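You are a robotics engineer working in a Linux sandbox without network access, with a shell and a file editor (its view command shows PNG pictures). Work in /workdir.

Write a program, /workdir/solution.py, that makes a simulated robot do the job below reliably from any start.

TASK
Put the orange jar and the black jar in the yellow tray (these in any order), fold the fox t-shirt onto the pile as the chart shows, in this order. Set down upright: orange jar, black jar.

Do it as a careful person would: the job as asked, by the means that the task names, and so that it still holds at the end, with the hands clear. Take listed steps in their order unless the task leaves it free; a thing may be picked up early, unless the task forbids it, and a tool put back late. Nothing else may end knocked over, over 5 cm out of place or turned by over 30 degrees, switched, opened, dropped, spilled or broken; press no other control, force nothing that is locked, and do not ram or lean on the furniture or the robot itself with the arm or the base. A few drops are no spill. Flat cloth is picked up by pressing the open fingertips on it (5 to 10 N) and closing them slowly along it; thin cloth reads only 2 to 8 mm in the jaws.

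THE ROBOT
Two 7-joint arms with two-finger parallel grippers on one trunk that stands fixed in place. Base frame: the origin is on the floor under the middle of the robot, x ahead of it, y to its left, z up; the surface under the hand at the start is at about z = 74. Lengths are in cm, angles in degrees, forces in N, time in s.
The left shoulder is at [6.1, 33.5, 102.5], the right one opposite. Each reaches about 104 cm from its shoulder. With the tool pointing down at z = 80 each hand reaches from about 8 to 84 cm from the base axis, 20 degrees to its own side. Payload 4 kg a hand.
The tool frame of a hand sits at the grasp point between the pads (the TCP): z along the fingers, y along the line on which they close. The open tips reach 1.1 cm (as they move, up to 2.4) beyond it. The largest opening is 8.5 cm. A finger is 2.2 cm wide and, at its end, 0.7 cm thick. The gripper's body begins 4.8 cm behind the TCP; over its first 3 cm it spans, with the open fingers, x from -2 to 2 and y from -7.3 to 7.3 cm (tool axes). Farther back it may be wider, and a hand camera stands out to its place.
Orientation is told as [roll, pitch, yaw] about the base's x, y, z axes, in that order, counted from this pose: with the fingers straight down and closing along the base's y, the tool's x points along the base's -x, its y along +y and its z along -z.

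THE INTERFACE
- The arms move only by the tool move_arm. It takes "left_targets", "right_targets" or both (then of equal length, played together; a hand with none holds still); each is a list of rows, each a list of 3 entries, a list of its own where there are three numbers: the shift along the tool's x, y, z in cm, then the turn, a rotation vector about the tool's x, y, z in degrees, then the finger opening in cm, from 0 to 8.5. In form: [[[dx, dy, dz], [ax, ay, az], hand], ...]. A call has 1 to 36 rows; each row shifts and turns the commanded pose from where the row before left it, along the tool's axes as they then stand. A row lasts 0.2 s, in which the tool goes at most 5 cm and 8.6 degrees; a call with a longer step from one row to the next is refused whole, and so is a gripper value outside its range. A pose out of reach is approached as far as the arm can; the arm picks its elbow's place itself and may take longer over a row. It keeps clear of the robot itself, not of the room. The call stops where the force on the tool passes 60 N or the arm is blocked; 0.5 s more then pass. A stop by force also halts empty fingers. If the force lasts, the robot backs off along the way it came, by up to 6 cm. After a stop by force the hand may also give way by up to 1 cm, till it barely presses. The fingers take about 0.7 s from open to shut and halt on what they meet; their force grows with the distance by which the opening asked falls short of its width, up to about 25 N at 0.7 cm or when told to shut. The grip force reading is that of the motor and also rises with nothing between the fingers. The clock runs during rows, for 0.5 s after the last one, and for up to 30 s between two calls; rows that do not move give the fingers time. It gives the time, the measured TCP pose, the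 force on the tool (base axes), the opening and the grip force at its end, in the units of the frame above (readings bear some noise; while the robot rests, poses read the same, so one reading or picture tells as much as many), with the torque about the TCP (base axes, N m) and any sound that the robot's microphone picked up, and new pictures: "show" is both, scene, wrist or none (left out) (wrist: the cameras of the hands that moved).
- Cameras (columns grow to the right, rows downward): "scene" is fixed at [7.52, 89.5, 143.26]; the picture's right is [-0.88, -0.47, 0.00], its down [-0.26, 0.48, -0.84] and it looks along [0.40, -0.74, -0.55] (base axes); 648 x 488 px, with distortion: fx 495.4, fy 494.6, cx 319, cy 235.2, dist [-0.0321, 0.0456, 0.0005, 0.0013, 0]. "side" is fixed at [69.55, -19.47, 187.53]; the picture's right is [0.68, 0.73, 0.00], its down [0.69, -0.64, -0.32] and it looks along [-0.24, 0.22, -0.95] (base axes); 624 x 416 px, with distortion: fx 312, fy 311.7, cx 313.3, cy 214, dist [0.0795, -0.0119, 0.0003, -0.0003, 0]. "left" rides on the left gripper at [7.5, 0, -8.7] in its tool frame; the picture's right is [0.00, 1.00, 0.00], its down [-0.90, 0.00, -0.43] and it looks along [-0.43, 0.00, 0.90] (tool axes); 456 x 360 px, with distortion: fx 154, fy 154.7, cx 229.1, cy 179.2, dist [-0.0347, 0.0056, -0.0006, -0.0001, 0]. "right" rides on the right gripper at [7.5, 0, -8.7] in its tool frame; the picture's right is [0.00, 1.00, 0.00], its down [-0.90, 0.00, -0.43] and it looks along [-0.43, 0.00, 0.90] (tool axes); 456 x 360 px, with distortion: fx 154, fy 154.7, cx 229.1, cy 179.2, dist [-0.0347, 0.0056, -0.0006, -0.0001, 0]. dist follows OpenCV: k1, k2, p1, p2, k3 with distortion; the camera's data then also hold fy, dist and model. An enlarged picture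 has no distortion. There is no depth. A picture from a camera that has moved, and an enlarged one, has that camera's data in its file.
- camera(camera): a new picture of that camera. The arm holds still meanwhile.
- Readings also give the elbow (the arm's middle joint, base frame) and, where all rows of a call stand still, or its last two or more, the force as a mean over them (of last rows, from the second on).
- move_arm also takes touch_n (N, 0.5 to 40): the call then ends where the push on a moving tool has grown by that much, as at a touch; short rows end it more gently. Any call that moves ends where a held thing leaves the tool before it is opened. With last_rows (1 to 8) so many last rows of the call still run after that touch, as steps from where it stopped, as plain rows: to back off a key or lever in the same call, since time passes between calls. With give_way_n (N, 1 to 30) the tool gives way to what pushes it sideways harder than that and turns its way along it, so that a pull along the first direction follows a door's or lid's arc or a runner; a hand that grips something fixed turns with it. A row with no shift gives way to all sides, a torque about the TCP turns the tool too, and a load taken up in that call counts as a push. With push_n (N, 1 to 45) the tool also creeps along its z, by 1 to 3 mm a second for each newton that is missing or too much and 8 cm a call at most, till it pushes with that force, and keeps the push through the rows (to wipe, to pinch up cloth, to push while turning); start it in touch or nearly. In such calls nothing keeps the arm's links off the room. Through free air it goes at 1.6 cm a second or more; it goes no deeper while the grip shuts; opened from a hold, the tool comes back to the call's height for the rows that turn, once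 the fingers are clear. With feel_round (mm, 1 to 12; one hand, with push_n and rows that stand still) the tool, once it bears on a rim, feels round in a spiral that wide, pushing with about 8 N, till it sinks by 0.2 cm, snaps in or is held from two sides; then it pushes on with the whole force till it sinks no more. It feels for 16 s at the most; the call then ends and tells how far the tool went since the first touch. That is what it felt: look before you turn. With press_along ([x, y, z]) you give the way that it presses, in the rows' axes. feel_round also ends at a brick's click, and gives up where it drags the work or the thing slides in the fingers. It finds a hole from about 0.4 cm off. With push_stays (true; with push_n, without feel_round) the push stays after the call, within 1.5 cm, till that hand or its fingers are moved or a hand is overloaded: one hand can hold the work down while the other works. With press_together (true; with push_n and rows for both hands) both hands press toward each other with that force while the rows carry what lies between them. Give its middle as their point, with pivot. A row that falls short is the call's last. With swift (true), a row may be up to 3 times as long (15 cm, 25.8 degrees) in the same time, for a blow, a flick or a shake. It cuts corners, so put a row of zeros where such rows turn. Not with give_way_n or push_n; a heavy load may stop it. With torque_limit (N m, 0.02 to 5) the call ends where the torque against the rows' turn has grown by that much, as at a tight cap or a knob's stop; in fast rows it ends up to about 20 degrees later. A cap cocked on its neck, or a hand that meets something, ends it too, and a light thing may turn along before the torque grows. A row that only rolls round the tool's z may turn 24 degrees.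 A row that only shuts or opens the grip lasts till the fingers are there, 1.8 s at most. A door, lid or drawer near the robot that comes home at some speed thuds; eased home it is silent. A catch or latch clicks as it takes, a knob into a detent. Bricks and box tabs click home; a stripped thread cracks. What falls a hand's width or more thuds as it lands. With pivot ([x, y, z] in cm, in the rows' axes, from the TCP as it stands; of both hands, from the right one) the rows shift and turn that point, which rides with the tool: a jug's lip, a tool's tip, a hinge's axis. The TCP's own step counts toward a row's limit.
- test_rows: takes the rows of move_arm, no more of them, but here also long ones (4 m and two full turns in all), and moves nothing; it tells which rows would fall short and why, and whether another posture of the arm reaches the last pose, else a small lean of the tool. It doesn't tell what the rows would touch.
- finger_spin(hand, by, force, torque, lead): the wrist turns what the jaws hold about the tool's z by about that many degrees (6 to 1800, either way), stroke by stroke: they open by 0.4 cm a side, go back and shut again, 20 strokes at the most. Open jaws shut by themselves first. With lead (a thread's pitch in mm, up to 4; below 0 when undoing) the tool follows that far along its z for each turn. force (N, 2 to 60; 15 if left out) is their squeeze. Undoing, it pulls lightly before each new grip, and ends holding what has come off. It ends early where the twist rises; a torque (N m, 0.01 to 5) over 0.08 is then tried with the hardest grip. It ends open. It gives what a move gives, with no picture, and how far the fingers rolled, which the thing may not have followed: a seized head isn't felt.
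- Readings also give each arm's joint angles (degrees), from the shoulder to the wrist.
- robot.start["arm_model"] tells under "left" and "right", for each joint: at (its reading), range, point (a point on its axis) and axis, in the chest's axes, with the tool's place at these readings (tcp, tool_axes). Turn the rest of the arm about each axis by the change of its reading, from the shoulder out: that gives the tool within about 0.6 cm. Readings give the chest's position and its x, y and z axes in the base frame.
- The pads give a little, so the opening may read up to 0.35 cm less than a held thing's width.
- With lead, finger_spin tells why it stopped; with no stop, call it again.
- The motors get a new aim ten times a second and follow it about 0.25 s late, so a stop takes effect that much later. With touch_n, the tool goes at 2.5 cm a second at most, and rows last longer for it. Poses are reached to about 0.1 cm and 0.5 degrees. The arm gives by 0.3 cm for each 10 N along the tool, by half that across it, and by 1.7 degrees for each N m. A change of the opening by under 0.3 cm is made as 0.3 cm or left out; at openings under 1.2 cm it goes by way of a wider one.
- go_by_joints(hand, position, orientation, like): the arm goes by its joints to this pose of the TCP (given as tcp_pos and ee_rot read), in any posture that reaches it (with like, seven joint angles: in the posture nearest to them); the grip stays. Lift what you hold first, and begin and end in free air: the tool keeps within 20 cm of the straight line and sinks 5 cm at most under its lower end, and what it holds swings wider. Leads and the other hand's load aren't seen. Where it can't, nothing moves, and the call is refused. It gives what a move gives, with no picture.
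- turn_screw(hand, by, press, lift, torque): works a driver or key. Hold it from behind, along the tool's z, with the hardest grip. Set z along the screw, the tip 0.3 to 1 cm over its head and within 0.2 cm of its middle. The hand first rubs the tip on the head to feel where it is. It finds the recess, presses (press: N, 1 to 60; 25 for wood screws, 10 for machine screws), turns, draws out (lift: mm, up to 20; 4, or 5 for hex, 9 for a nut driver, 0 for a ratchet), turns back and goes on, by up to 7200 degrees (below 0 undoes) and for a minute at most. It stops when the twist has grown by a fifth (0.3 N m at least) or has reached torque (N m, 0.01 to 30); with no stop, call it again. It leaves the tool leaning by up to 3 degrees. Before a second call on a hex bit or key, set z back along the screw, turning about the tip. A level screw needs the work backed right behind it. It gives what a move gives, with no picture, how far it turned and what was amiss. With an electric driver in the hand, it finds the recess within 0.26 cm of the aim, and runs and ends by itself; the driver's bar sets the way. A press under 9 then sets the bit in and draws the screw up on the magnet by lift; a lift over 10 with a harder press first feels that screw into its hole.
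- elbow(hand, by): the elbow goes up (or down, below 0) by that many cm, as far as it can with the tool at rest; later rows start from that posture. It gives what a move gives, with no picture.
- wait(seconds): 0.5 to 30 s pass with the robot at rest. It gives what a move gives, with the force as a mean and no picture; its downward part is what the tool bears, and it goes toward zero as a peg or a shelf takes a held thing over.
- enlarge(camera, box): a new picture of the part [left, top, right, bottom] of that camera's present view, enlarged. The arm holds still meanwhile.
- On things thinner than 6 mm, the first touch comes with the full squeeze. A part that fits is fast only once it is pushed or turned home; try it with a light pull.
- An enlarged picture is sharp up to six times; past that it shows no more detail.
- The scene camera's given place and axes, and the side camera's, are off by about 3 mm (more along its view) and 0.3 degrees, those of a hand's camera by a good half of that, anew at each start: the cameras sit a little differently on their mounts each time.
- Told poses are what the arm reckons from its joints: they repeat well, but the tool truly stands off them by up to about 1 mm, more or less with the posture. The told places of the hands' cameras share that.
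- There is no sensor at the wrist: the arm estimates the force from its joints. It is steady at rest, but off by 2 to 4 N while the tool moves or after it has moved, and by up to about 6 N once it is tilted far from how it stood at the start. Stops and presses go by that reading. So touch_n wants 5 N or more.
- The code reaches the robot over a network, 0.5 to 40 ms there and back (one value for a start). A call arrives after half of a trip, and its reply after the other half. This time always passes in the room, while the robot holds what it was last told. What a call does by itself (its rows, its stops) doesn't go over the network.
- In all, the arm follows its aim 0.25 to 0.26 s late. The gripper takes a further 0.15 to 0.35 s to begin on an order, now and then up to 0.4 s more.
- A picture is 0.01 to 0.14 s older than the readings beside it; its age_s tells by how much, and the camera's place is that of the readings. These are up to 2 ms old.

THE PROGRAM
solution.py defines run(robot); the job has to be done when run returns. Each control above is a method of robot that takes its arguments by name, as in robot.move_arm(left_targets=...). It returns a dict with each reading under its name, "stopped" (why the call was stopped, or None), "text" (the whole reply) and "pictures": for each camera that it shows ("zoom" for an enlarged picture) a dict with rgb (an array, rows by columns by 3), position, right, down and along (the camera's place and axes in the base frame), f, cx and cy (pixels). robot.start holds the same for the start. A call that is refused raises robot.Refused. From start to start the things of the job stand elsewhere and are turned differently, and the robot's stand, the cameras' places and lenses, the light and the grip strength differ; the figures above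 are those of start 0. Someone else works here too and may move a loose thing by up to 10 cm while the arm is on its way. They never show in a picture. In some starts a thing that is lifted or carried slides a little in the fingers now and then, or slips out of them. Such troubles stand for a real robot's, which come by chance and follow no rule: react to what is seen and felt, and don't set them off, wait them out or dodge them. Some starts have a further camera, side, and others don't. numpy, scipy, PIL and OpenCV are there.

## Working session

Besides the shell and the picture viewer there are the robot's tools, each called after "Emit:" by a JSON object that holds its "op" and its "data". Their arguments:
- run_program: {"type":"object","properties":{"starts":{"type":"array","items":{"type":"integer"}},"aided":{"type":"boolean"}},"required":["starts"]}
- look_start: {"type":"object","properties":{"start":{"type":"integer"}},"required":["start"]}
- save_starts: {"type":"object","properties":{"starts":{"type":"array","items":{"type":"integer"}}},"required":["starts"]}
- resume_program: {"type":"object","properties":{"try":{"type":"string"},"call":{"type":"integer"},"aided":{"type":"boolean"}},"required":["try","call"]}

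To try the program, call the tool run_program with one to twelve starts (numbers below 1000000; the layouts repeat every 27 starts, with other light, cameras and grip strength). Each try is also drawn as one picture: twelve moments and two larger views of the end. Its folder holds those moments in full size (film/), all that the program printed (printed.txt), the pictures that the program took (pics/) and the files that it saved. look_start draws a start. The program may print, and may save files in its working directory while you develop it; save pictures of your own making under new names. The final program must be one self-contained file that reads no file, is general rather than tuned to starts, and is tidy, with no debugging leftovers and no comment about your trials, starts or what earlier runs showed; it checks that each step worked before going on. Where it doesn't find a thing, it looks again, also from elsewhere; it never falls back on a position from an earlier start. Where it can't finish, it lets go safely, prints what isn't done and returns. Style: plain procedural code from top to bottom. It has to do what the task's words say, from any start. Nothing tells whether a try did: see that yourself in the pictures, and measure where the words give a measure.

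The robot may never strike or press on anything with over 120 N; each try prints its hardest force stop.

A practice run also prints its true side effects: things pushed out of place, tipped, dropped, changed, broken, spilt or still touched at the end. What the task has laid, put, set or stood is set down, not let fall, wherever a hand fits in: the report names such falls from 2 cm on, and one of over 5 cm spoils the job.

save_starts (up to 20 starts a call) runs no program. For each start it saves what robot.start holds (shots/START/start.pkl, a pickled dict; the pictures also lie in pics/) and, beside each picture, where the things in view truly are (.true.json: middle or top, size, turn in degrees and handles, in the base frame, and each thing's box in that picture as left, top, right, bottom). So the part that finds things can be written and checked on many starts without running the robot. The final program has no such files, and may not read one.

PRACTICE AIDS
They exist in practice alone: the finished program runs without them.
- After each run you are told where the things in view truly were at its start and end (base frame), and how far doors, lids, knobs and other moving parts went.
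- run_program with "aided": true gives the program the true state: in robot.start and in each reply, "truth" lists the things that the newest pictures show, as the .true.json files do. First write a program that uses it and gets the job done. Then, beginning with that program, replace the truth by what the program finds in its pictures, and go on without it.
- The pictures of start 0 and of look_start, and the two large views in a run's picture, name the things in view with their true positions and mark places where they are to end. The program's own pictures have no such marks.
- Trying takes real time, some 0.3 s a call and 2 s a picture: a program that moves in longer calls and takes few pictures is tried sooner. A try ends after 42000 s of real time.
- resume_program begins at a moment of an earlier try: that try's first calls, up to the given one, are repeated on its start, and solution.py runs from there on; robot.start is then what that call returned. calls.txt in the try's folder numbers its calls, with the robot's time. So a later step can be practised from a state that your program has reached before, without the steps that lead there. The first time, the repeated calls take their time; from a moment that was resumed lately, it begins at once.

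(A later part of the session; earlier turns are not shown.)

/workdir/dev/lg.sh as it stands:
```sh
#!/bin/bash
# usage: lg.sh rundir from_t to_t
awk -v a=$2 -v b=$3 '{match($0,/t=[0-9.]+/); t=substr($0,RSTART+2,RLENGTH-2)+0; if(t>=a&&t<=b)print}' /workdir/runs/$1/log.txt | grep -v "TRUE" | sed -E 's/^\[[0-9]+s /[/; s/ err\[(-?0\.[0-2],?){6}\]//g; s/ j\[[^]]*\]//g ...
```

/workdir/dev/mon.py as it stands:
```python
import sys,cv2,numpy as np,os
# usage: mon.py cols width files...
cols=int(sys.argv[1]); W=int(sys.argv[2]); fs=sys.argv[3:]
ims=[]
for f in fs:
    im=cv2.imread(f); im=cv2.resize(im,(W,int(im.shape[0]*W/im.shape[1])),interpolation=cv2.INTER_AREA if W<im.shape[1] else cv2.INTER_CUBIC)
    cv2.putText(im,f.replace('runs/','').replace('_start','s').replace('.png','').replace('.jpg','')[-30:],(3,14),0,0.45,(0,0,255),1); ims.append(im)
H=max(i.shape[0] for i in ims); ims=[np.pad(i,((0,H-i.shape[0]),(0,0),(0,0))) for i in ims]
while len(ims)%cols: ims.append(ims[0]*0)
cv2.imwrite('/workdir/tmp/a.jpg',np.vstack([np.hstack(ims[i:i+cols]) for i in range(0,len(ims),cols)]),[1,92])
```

View /workdir/tmp/b.jpg

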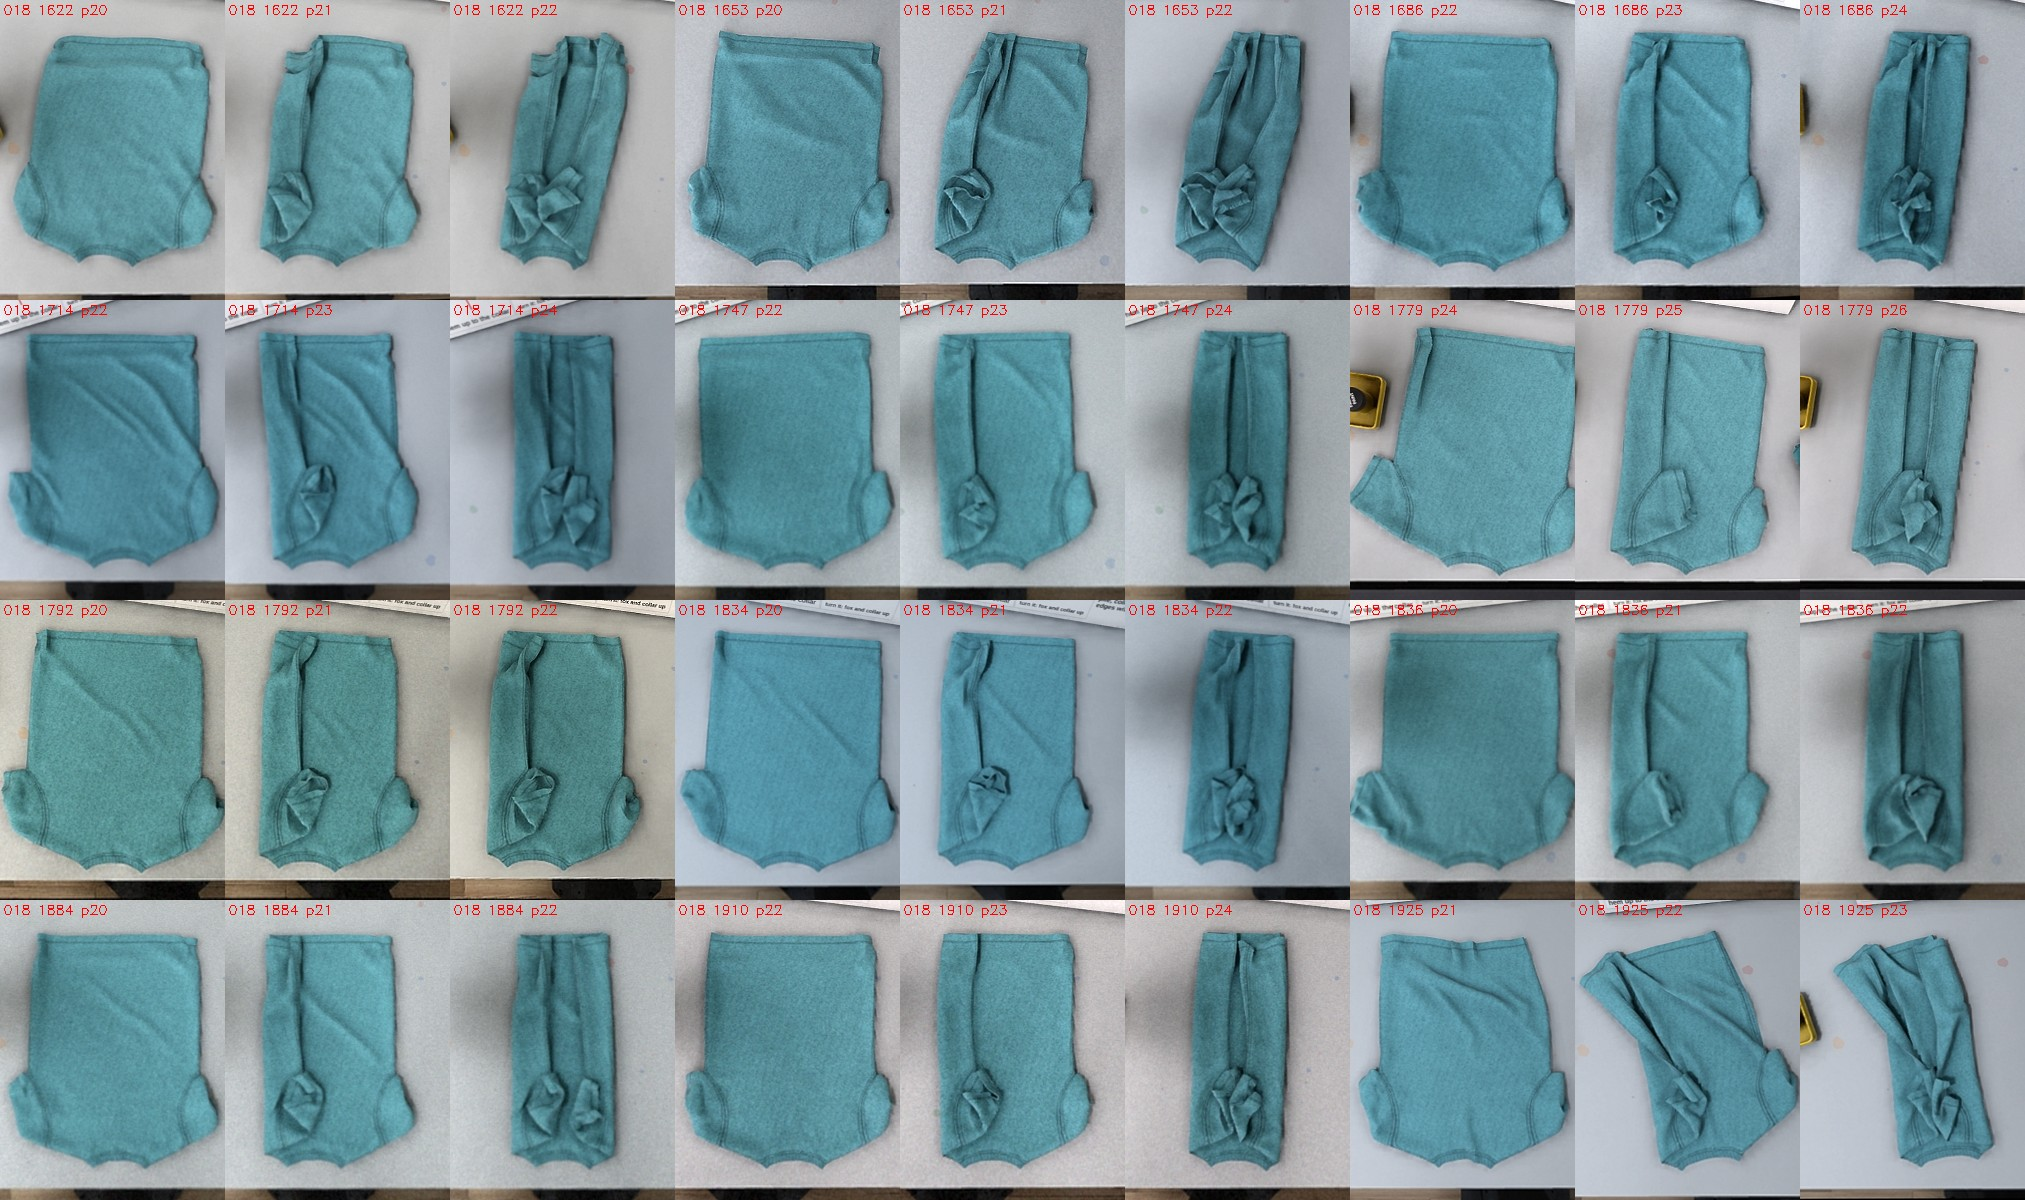

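View /workdir/tmp/a.jpg

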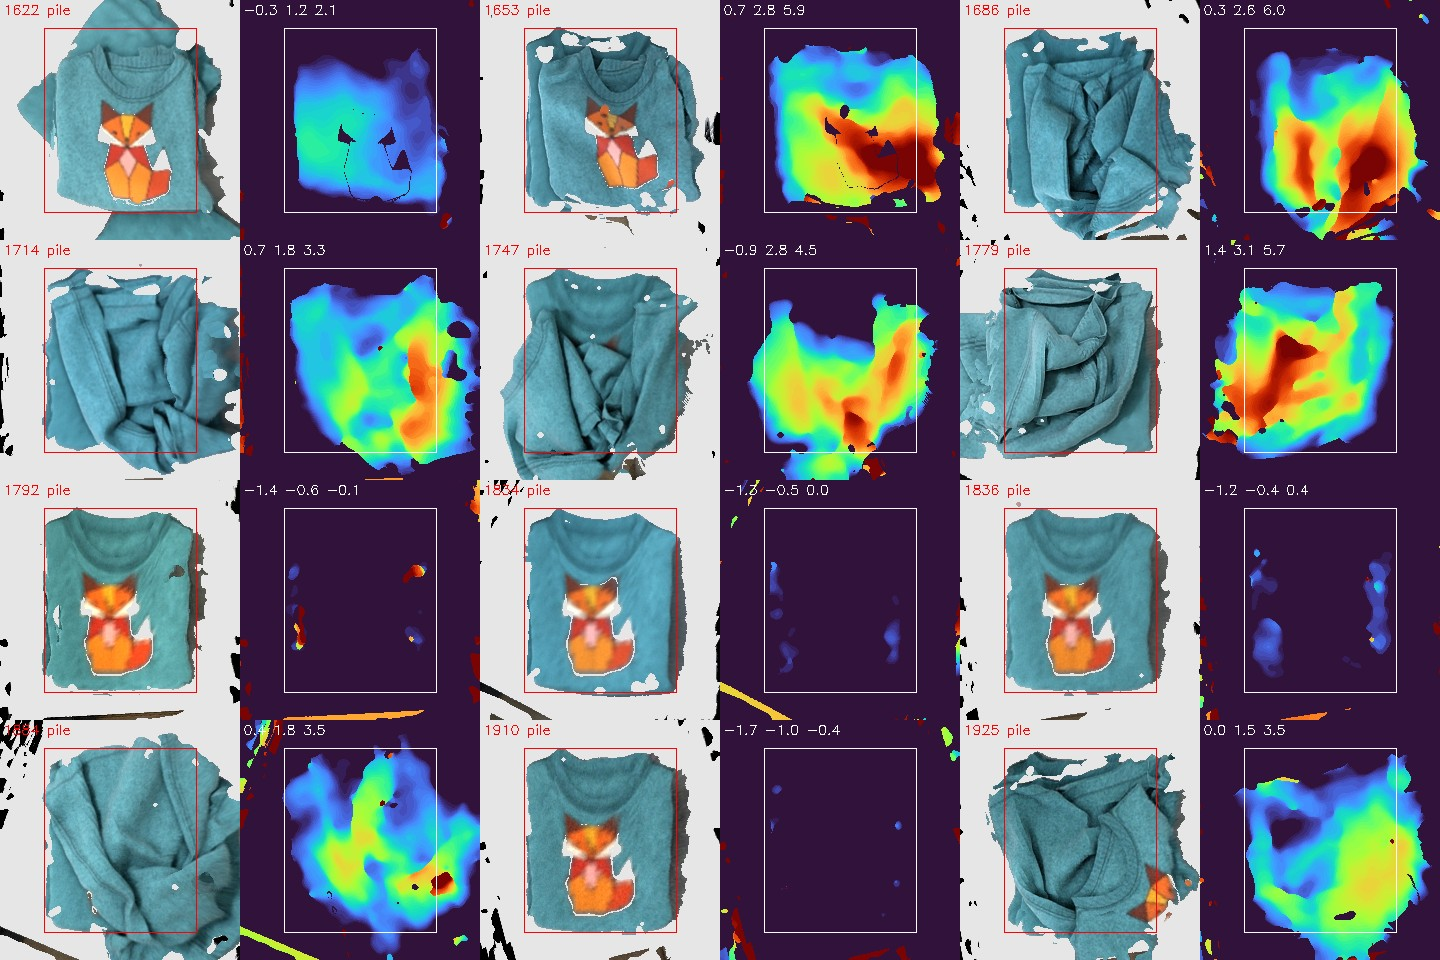

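```bash
cd /workdir; fs=""; for s in 1622 1686 1714 1792; do fs="$fs $(ls runs/018_start$s/p*_{pinched,opened,mid,laid}_scene.jpg | sort | tail -4)"; done; python3 dev/mon.py 4 480 $fs; cat tmp/src_016/g_fold.py | sed -n '/^def pinch_edges/,$p'
```

```text
def pinch_edges(grips, inwards):
    """Pins the cloth with each hand's inner finger and gathers its edge against it with the outer one."""
    press = V["press"]
    if not move({hand: [tips_at(grip, 3), tips_at(grip, 1.5), tips_at(grip, -press)] for hand, grip in grips.items()}, pace=[4, 1.6, 0.9]):
        return False
    ways = {}
    for (hand, grip), inward in zip(grips.items(), inwards):
        closing = unit(grip[3] + 90) * np.sign(unit(grip[3] + 90) @ unit(inward))
        ways[hand] = [tips_at(changed(grip, [*(closing * (grip[6] - opening) / 2 * V["pin"]), 0], opening), -press)
                      for opening in (*np.linspace(grip[6], 1.3, int(grip[6] + 0.5))[1:], 0, 0)]
    move(ways)
    return holds_cloth(grips)


def carry(courses, inwards, leaving, pace=2.5):
    """Pinches edges of the shirt, takes them along their courses and lets them slide out as the hands move on."""
    count = len(next(iter(courses.values())) if isinstance(courses, dict) else courses[0])
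    ways = plan(courses, [PINCHING] + [CARRYING] * (count - 2) + [LAYING])
    grips = {hand: way[0] for hand, way in ways.items()}
    done = hover(grips) and pinch_edges(grips, inwards)
    if done:
        watch("pinched", np.mean([way[0][:3] for way in ways.values()], 0), 18, cams=("scene",))  #DBG
        if count > 7: move({hand: way[1:5] for hand, way in ways.items()}, pace=pace); ways = {hand: way[4:] for hand, way in ways.items()}; watch("mid", np.mean([way[0][:3] for way in ways.values()], 0) - [0, 0, 8], 20, cams=("scene",))  #DBG
        done = move({hand: way[1:] for hand, way in ways.items()}, pace=pace) and holds_cloth(ways)
        watch("laid", np.mean([way[-1][:3] for way in ways.values()], 0), 18, cams=("scene",))  #DBG
    move({hand: [changed(pose_of(hand), [*(far * unit(way)), up], V["let"]) for far, up in V["leave"]]
          for hand, way in zip(ways, leaving)}, pace=3)
    return done


def fold_side(view, frame, side):
    """Folds a side of the shirt in, with its sleeve."""
    inward = frame[2] - side * 90
    hem = reach_along(view, frame, [10, side * 12], 0)[0] - 2.0
    courses = []
    for along, lean in ((hem, V["lean"]), (V["sleeve"], V["lean"] / 3)):
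        across = side * reach_along(view, frame, [along, 0], side * 90)[1] - V["bite"]
        flap = across - FOLD_LINE
        course = [wish(to_world(frame, [along, side * (across + 1.6)]), 0, inward + 90, unit(inward), 3.2)]
        for share, rise, tilt in ((0.6, 0.45, 0.2), (0, 0.8, 0.5), (-0.6, 0.45, 0.8), (V["short"] / flap - 1, 0, 1)):
            course.append(wish(to_world(frame, [along, side * (FOLD_LINE + share * flap)]), max(1.0, rise * flap),
                               inward + 90, -tilt * lean * unit(inward)))
        courses.append(course)
    return carry(courses, [inward] * 2, [inward] * 2)


def fold_hem(view, frame):
    """Folds the hem up to the collar."""
    courses = {}
    for hand, side in zip(HANDS, (1, -1)):
        inward = frame[2] - side * 90
        across = reach_along(view, frame, [19, 0], side * 90)[1] - side * V["hbite"]
        along = reach_along(view, frame, [10, across], 0)[0] - 1.4
        end = -19.3
        half = along - 0.7
        courses[hand] = [wish(to_world(frame, [along, across + side * 1.8]), 0, frame[2], 3 * unit(inward), 3.6)]
        for share, rise in ((0.12, 0.38), (0.3, 0.72), (0.5, 0.92), (0.7, 0.72), (0.88, 0.38), (1, 0)):
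            point = [along + share * (end - along), across + share * (side * (FOLD_LINE + 0.2 - V["hbite"]) - across)]
            courses[hand].append(wish(to_world(frame, point), max(2.0, rise * half), frame[2] - side * share * V["hspin"],
                                      (10 + 15 * rise) * unit(inward)))
    return carry(courses, [frame[2] - 90, frame[2] + 90], [frame[2] + V["hleave"], frame[2] - V["hleave"]], pace=3.5)


def turn_onto_pile(view, frame):
    """Lifts the packet by its shoulders, turns it over and draws it onto the pile, fold first."""
    pile = state["pile"]
    turn = wrap(pile[2] - frame[2])
    fold = reach_along(view, frame, [-10, 0], 0)[0]
    along = V["talong"]
    length = fold - along
    end = (fold + SHIRT_LENGTH / 2) / 2 - (along + SHIRT_LENGTH / 2)
    edges = np.array([reach_along(view, frame, [along, 0], way)[1] for way in (90, -90)])
    half = np.ptp(edges) / 2 - V["tbite"]
    courses = {}
    for hand, side in zip(HANDS, (1, -1)):
        inward, across = frame[2] - side * 90, edges.mean() + side * half
        opening = V["tbite"] + 1.2
        course = [wish(to_world(frame, [along, across + side * opening / 2]), 0, frame[2], V["ttilt"] * unit(inward), opening)]
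        for share, height, roll in ((0.25, 0.42 * length, 25), (0.62, 0.78 * length, 55), (1, length + PILE_HEIGHT + 5, 90)):
            course.append(wish(to_world(frame, [along + share * length, across]), height, frame[2] + side * roll * V["tspin"], 20 * unit(inward)))
        for back, height, roll in ((length + 1, length + 5, 90), (length, length + 0.5, 100), (0.62 * length, 0.72 * length + 1, 125),
                                   (0.25 * length, 0.36 * length + 1.5, 155), (0, 2.0, 180)):
            course.append(wish(to_world(pile, [end - back, side * half]), PILE_HEIGHT + height,
                               frame[2] + turn + side * roll * V["tspin"], (20 + 12 * side) * unit(inward + turn)))
        courses[hand] = course
    return carry(courses, [frame[2] - 90, frame[2] + 90], [pile[2] + 80, pile[2] - 80], pace=3)
```

View /workdir/tmp/a.jpg

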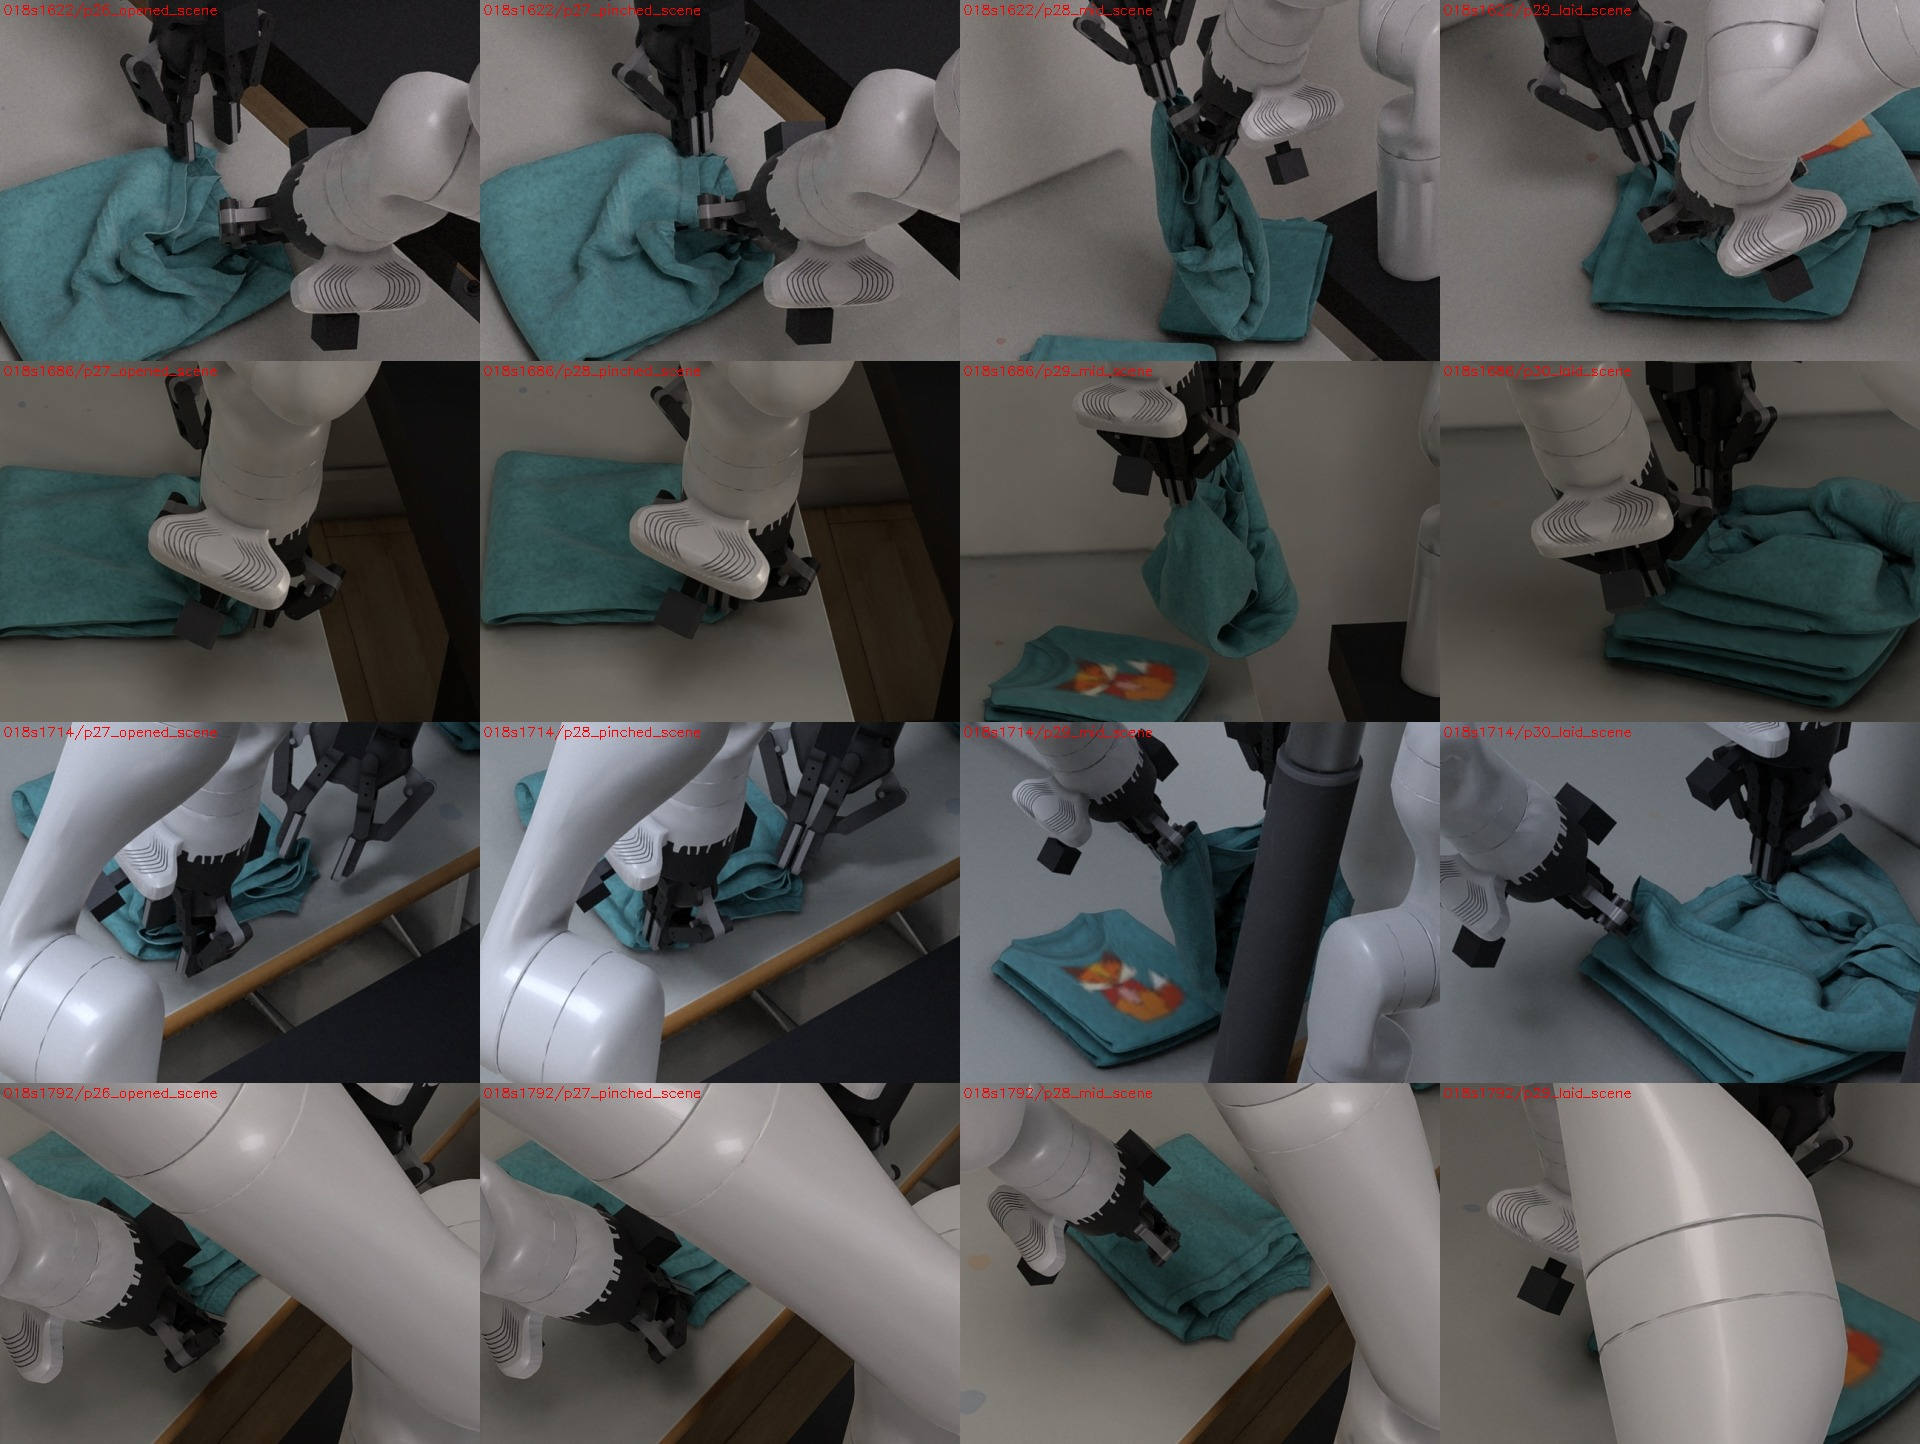

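```bash
cd /workdir && cat dev/off.py dev/build.py; ls runs/018_start1622/ runs/018_start1622/film | tr '\n' ' '; cat runs/018_start1622/printed.txt | tail -5; python3 dev/mon.py 4 480 $(ls runs/018_start1622/film/* | head -12); tail -42 runs/017_start1511/calls.txt | cut -c1-100
```

```text
import glob,os,sys,pickle,re,time
os.chdir('/workdir')
for f in sorted(glob.glob('src/[a-z]_*.py')): exec(open(f).read())
def log(*a):
    if state.get('verbose'): print(*[np.round(x,2).tolist() if isinstance(x,(np.ndarray,np.floating,float)) else x for x in a])
def save_pic(*a): pass
def load(f):
    p=pickle.load(open(f,'rb')); return {**p,**colours(p.get('hand','right'),p)}
def restore(d):
    state.clear()
    t=open(d+'/log.txt').read()
    m=re.search(r'SURVEY edge (\S+) tray (.*) pile (.*) chart (.*) shirt (.*)',t)
    if not m: return False
    state['edge']=float(m[1])
    for k,v in zip(('tray','pile','chart','shirt'),m.groups()[1:]): state[k]=np.array(eval(v))
    state['wall']=min(state['pile'][1]-17,state['shirt'][1]-20)
    for f in sorted(glob.glob(d+'/p0[12]_*.pkl')): load(f)
    return True
def crop(im,c,r,size=400):
    a=((np.array(c[:2])-MAP_ORIGIN)/CELL); k=size/(2*r/CELL)
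    M=np.array([[-k,0,size/2+k*a[1]],[0,-k,size/2+k*a[0]]])
    return cv2.warpAffine(np.ascontiguousarray(im),M,(size,size)),(lambda p:np.round(size/2-(np.asarray(p)[...,::-1]-np.array(c[:2])[::-1])*size/(2*r)).astype(np.int32))
def sheet(ims,cols,f='tmp/a.jpg'):
    ims=list(ims)
    while len(ims)%cols: ims.append(ims[0]*0)
    cv2.imwrite(f,np.vstack([np.hstack(ims[i:i+cols]) for i in range(0,len(ims),cols)])[:,:,::-1],[1,90])
# usage: build.py dev/eN.py  -> solution.py (debug build), with a check for undefined names and V keys
import sys,glob,dis,builtins,re,types
s=''.join(open(f).read() for f in sorted(glob.glob('src/[a-z]_*.py'))+['dev/dbg.py']+sys.argv[1:])
code=compile(s,'solution.py','exec')
def walk(c):
    yield c
    for k in c.co_consts:
        if isinstance(k,types.CodeType): yield from walk(k)
have={i.argval for i in dis.get_instructions(code) if i.opname in('STORE_NAME','STORE_GLOBAL')}|set(dir(builtins))|{'__name__'}
miss={(c.co_name,i.argval) for c in walk(code) for i in dis.get_instructions(c) if i.opname in('LOAD_GLOBAL','LOAD_NAME') and i.argval not in have}
keys={k for k in re.findall(r'V\[["\'](\w+)',s) if not re.search(r'[(, ]'+k+'=',s[s.index('import time, pickle'):])}
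assert not miss and not keys and 'run' in have,(miss,keys)
open('solution.py','w').write(s); print('built',len(s.splitlines()))
runs/018_start1622/: calls.txt film film.png log.txt p01_survey_front.jpg p01_survey_front.pkl p02_survey_front.jpg p02_survey_front.pkl p03_look_down.jpg p03_look_down.pkl p04_survey_back.jpg p04_survey_back.pkl p05_survey_back.jpg p05_survey_back.pkl p06_look_down.jpg p06_look_down.pkl p07_pick_jar.jpg p07_pick_jar.pkl p08_place_jar.jpg p08_place_jar.pkl p09_place_jar.jpg p09_place_jar.pkl p10_look_down.jpg p10_look_down.pkl p11_pick_jar.jpg p11_pick_jar.pkl p12_place_jar.jpg p12_place_jar.pkl p13_place_jar.jpg p13_place_jar.pkl p14_look_down.jpg p14_look_down.pkl p15_look_down.jpg p15_look_down.pkl p16_look_down.jpg p16_look_down.pkl p17_hang_scene.jpg p17_hang_scene.pkl p18_look_down.jpg p18_look_down.pkl p19_hang_scene.jpg p19_hang_scene.pkl p20_look_down.jpg p20_look_down.pkl p21_look_down.jpg p21_look_down.pkl p22_look_down.jpg p22_look_down.pkl p23_look_down.jpg p23_look_down.pkl p24_look_down.jpg p24_look_down.pkl p25_pinched_scene.jpg p25_pinched_scene.pkl p26_opened_scene.jpg p26_opened_scene.pkl p27_pinched_scene.jpg p27_pinched_scene.pkl p28_mid_scene.jpg p28_mid_scene.pkl p29_laid_scene.jpg p29_laid_scene.pkl p30_look_down.jpg p30_look_down.pkl p31_st_pile.jpg p31_st_pile.pkl p32_st_pile.jpg p32_st_pile.pkl pics printed.txt solution.py  runs/018_start1622/film: 00_0s.png 01_24s.png 02_35s.png 03_52s.png 04_69s.png 05_90s.png 06_101s.png 07_116s.png 08_142s.png 09_169s.png 10_195s.png 11_225s.png 113 186.4 s elbow
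114 190.7 s move_arm
115 190.7 s camera
116 190.7 s enlarge
117 193.9 s move_arm
118 193.9 s camera
119 193.9 s enlarge
120 195.6 s move_arm
121 195.6 s camera
122 195.6 s enlarge
123 203.0 s move_arm
124 204.3 s move_arm
125 206.6 s move_arm
126 206.6 s enlarge
127 213.9 s move_arm
128 213.9 s enlarge
129 217.2 s move_arm
130 217.2 s enlarge
131 219.9 s move_arm
132 221.9 s elbow
133 227.8 s move_arm
134 229.4 s elbow
135 229.4 s camera
136 229.5 s enlarge
137 230.4 s move_arm
138 230.4 s camera
139 230.4 s enlarge
140 231.3 s move_arm
141 231.3 s camera
142 231.4 s enlarge
143 233.6 s move_arm
144 235.5 s move_arm
145 236.2 s move_arm
146 238.1 s move_arm
147 238.9 s move_arm
148 240.8 s move_arm
149 243.3 s move_arm
150 243.3 s camera
151 243.3 s enlarge
152 244.2 s move_arm
153 244.2 s camera
154 244.3 s enlarge
```

View /workdir/tmp/a.jpg

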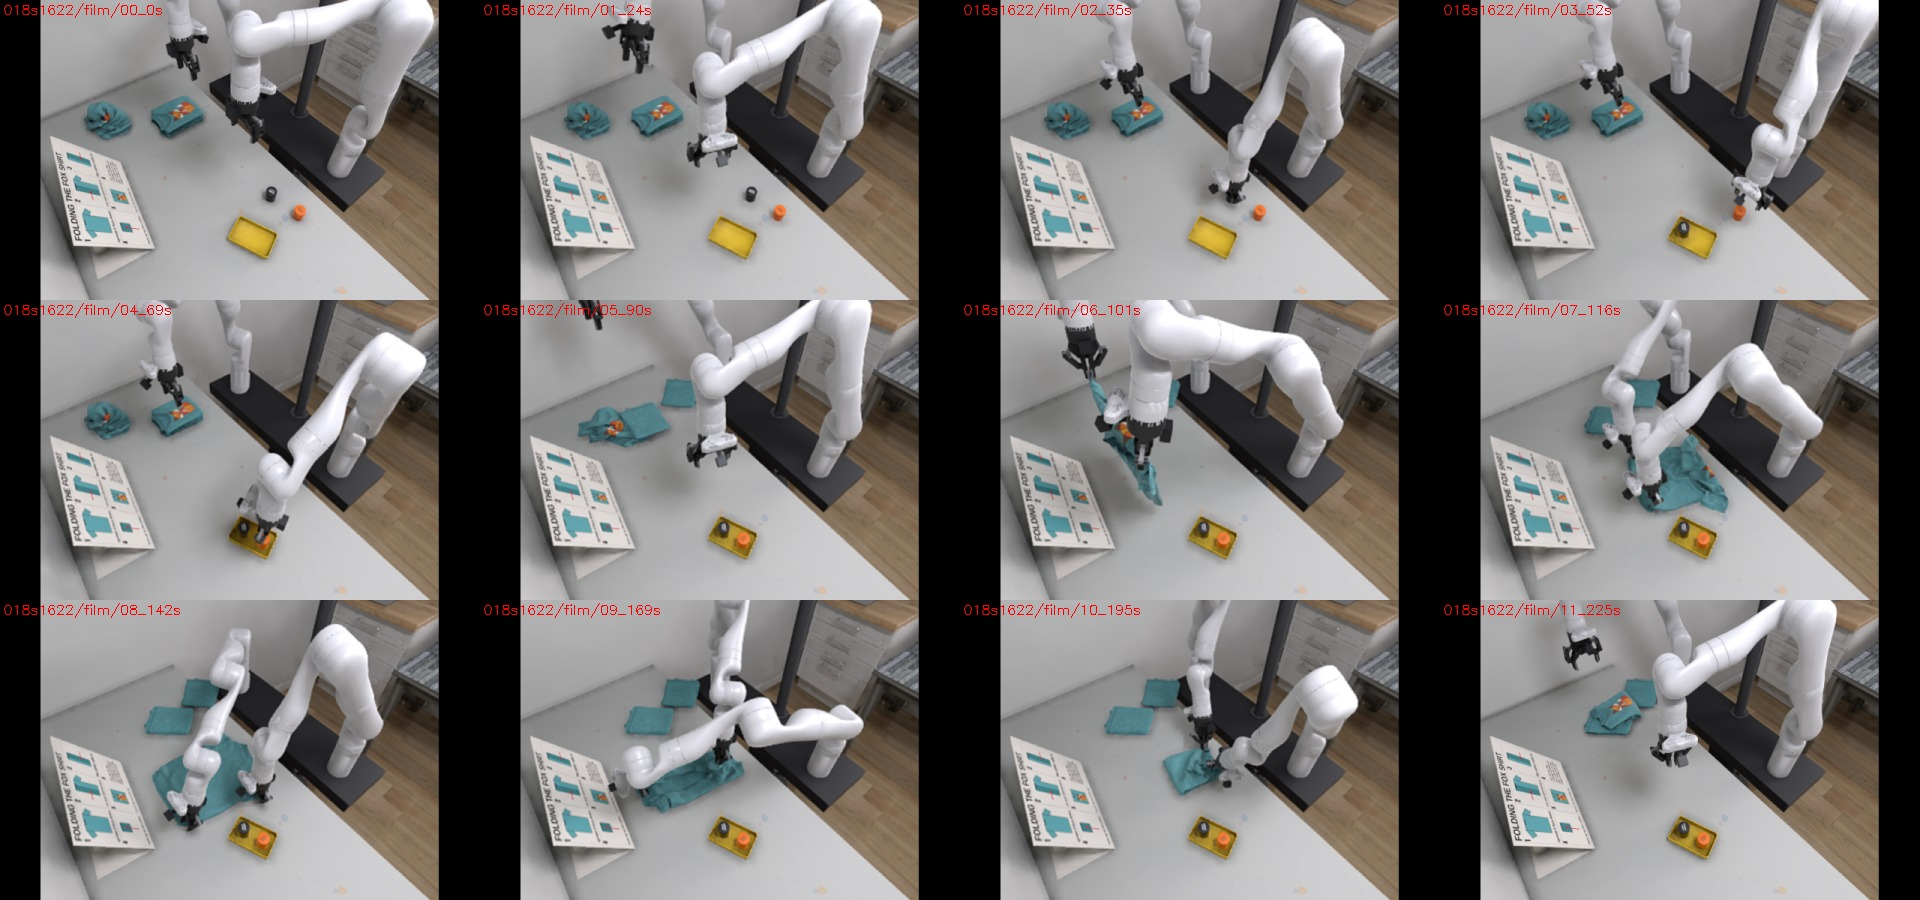

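```bash
cd /workdir && grep SURVEY runs/018_start1622/log.txt; bash dev/lg.sh 018_start1622 70 97 330; python3 dev/mon.py 2 640 runs/018_start1622/p15_look_down.jpg runs/018_start1622/p16_look_down.jpg; bash dev/lg.sh 017_start1511 184 204 200
```

```text
[38s t=23.9] SURVEY edge 22.8 tray [52.68, 33.29, 114.9] pile [43.88, -34.51, -0.59] chart [78.08, -5.63, -7.41] shirt [70.84, -49.34]
[t=73.2]   mv l [46.8,28.5,109.3,90,0,0,8.5] F[-1,-2.1,1.7] w8.51 | r [50,-18,102,0,0,0,8.5] err[0,0,0,-0.3,0.2,-0.1] F[-0.1,-0.2,-0.8] w8.51 n 16 
[t=73.2]   pic p14_look_down
[t=73.2]    jar orange jar [51.6, 37] None 0.4099999964237213 [0.31]
[t=73.2]    jar black jar [54.45, 29.81] None 0.8399999737739563 [0.49]
[t=73.2] JARS {'orange jar': [51.6, 37], 'black jar': [54.4, 29.8]} {'orange jar': False, 'black jar': False} [52.81, 33.35, 114.3]
[t=73.2] WORK [47.5, 3.02, -1] [42.2, 4.22, -7]
[t=75.9]   mv l [50,18,102,70,0,0,8.5] err[0.1,-0.1,-0.1,0.1,-0.2,0.3] F[1.1,-3.9,1.8] w8.51 | r [64.4,-49,111.1,0,1.9,-0.5,8.5] err[-0.2,-0.1,0.1,-0.1,0.1,0.3] F[-0.6,0.4,-1] w8.51 n 4 
[t=75.9]   pic p15_look_down
[t=79.3]   mv r [66.3,-41.8,82,110.9,0,0,4] err[0.1,-0.2,-0.1,-0.2,-0.1,-0.4] F[-0.6,0.5,-1.7] w4.03 n 12 
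[t=80.6]   mv r [66.3,-41.8,76.1,110.9,0,0,4] err[0.1,0,0.5,0.3,0.2,0] F[-1,1.8,5.6] w4.03 n 4 
[t=82.7]   mv r [66.3,-41.8,76.2,110.9,0,0,0] err[0.2,-0.1,0.5,-0.1,0.3,-0.2] F[0,-0.1,6.1] w0.65 n 1 
[t=85.4]   mv r [53.8,-26.2,76.9,110.9,0,0,0] F[-0.2,-0.2,0.8] w0.49 n 8 
[t=87.5]   mv r [53.8,-26.2,84.9,110.9,0,0,4] F[0,-0.2,-0.9] w3.99 n 4 
[t=90]   mv l [50,18,102,70,0,0,8.5] err[0.1,0,-0.1,0.1,-0.1,0.3] F[-1.4,-2.7,1.3] w8.51 | r [55.4,-42.6,122.6,0,5.9,-1,8.5] err[-0.2,0,0,0,0.4,0.1] F[1.3,0.8,-1.9] w8.51 n 10 
[t=90]   pic p16_look_down
[t=90]   pair 31.35 6.47 left [58.12, -26.43, 76.49, 2.78, 27.97, 1.36, 3.8] right [74.6, -51.9, 76.24, -61.89, 0, 0, 3.8]
[t=93.1]   mv l [58.1,-26.4,82,2.8,29.3,-0.1,3.8] err[0.3,-0.1,0.2,0.4,0.2,-0.1] F[-1.8,-3.5,0.6] w3.8 | r [74.6,-51.9,82,-61.9,1.9,-0.5,3.8] F[0.2,0.5,1.8] w3.8 n 10 
[t=94.4]   mv l [58.1,-26.4,76.3,2.8,28,1.4,3.8] err[0,-0.1,0.4,0.1,0,-0.5] F[-0.1,-2.8,8] w3.8 | r [74.6,-51.9,76.1,-61.9,0,0,3.8] err[0,0,0.3,0,0.2,0] F[-1.3,0.6,7.1] w3.84 n 4 
[t=95.9]   mv l [58.1,-26.4,76.5,2.8,28,1.4,0] err[0,-0.2,0.4,0,0.3,-0.4] F[-0.1,-5.2,7.3] w0.23 | r [74.6,-51.9,76.2,-61.9,0,0,0] err[0.1,0,0.3,-0.1,0,-0.1] F[-1.6,0.9,5.7] w0.46 n 1 
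[t=186.4]   elbow left [14.3, 27.7, -27.1, 125, -38.6, 19.1, 172.7]
[t=190.7]   mv l [50,22.4,102,-70,0,0,2.2] F[0.8,0,-0.4] w2.21 | r [43,-12.4,123.1,0,1.8,0.9,8.5] err[0.1,0.1,0.1,-0.1,-0.3,-0.3] F[1.1,-0.3,-0.6] w8.53 n 18 
[t=190.7]   pic p29_look_down
[t=193.9]   mv l [50,22,102,-70,0,0,2.2] F[-1,0.8,0.3] w2.21 | r [33.3,-17.8,99.3,90,0,0,8.5] err[0,0,0.2,0.2,-0.3,-0.2] F[-0.9,-0.5,-2] w8.53 n 9 
[t=193.9]   pic p30_st_packet
[t=195.6]   mv l [50,22,102,-70,0,0,2.2] err[0,0,0,-0.1,-0.3,0.1] F[-0.7,0.7,-0.8] w2.21 | r [43.3,-17.8,99.3,90,0,0,8.5] err[-0.1,0.1,0.1,0.2,-0.3,-0.2] F[-0.5,-2,-0.6] w8.53 n 2 
[t=195.6]   pic p31_st_packet
[t=195.6] PLAN 4.87 gaps [6, 6, 6, 6, 6, 6, 7, 9, 9] l [31,-2,-188,5,-9]>[45,-56,-13,26,-51] tr[0,0,0,0] r [30,-20,-9,-6,9]>[45,-71,-183,-5,3] tr[0,0,0,0]
[t=203]   mv l [31,-2,82,-188.3,5,-9,4.7] F[0.1,0.2,-0.5] w4.68 | r [30.4,-20.1,82,-8.9,-6.5,9.3,4.5] err[-0.1,0,0.2,0.1,-0.2,-0.3] F[0.3,-0.5,-0.7] w4.52 n 13 
```

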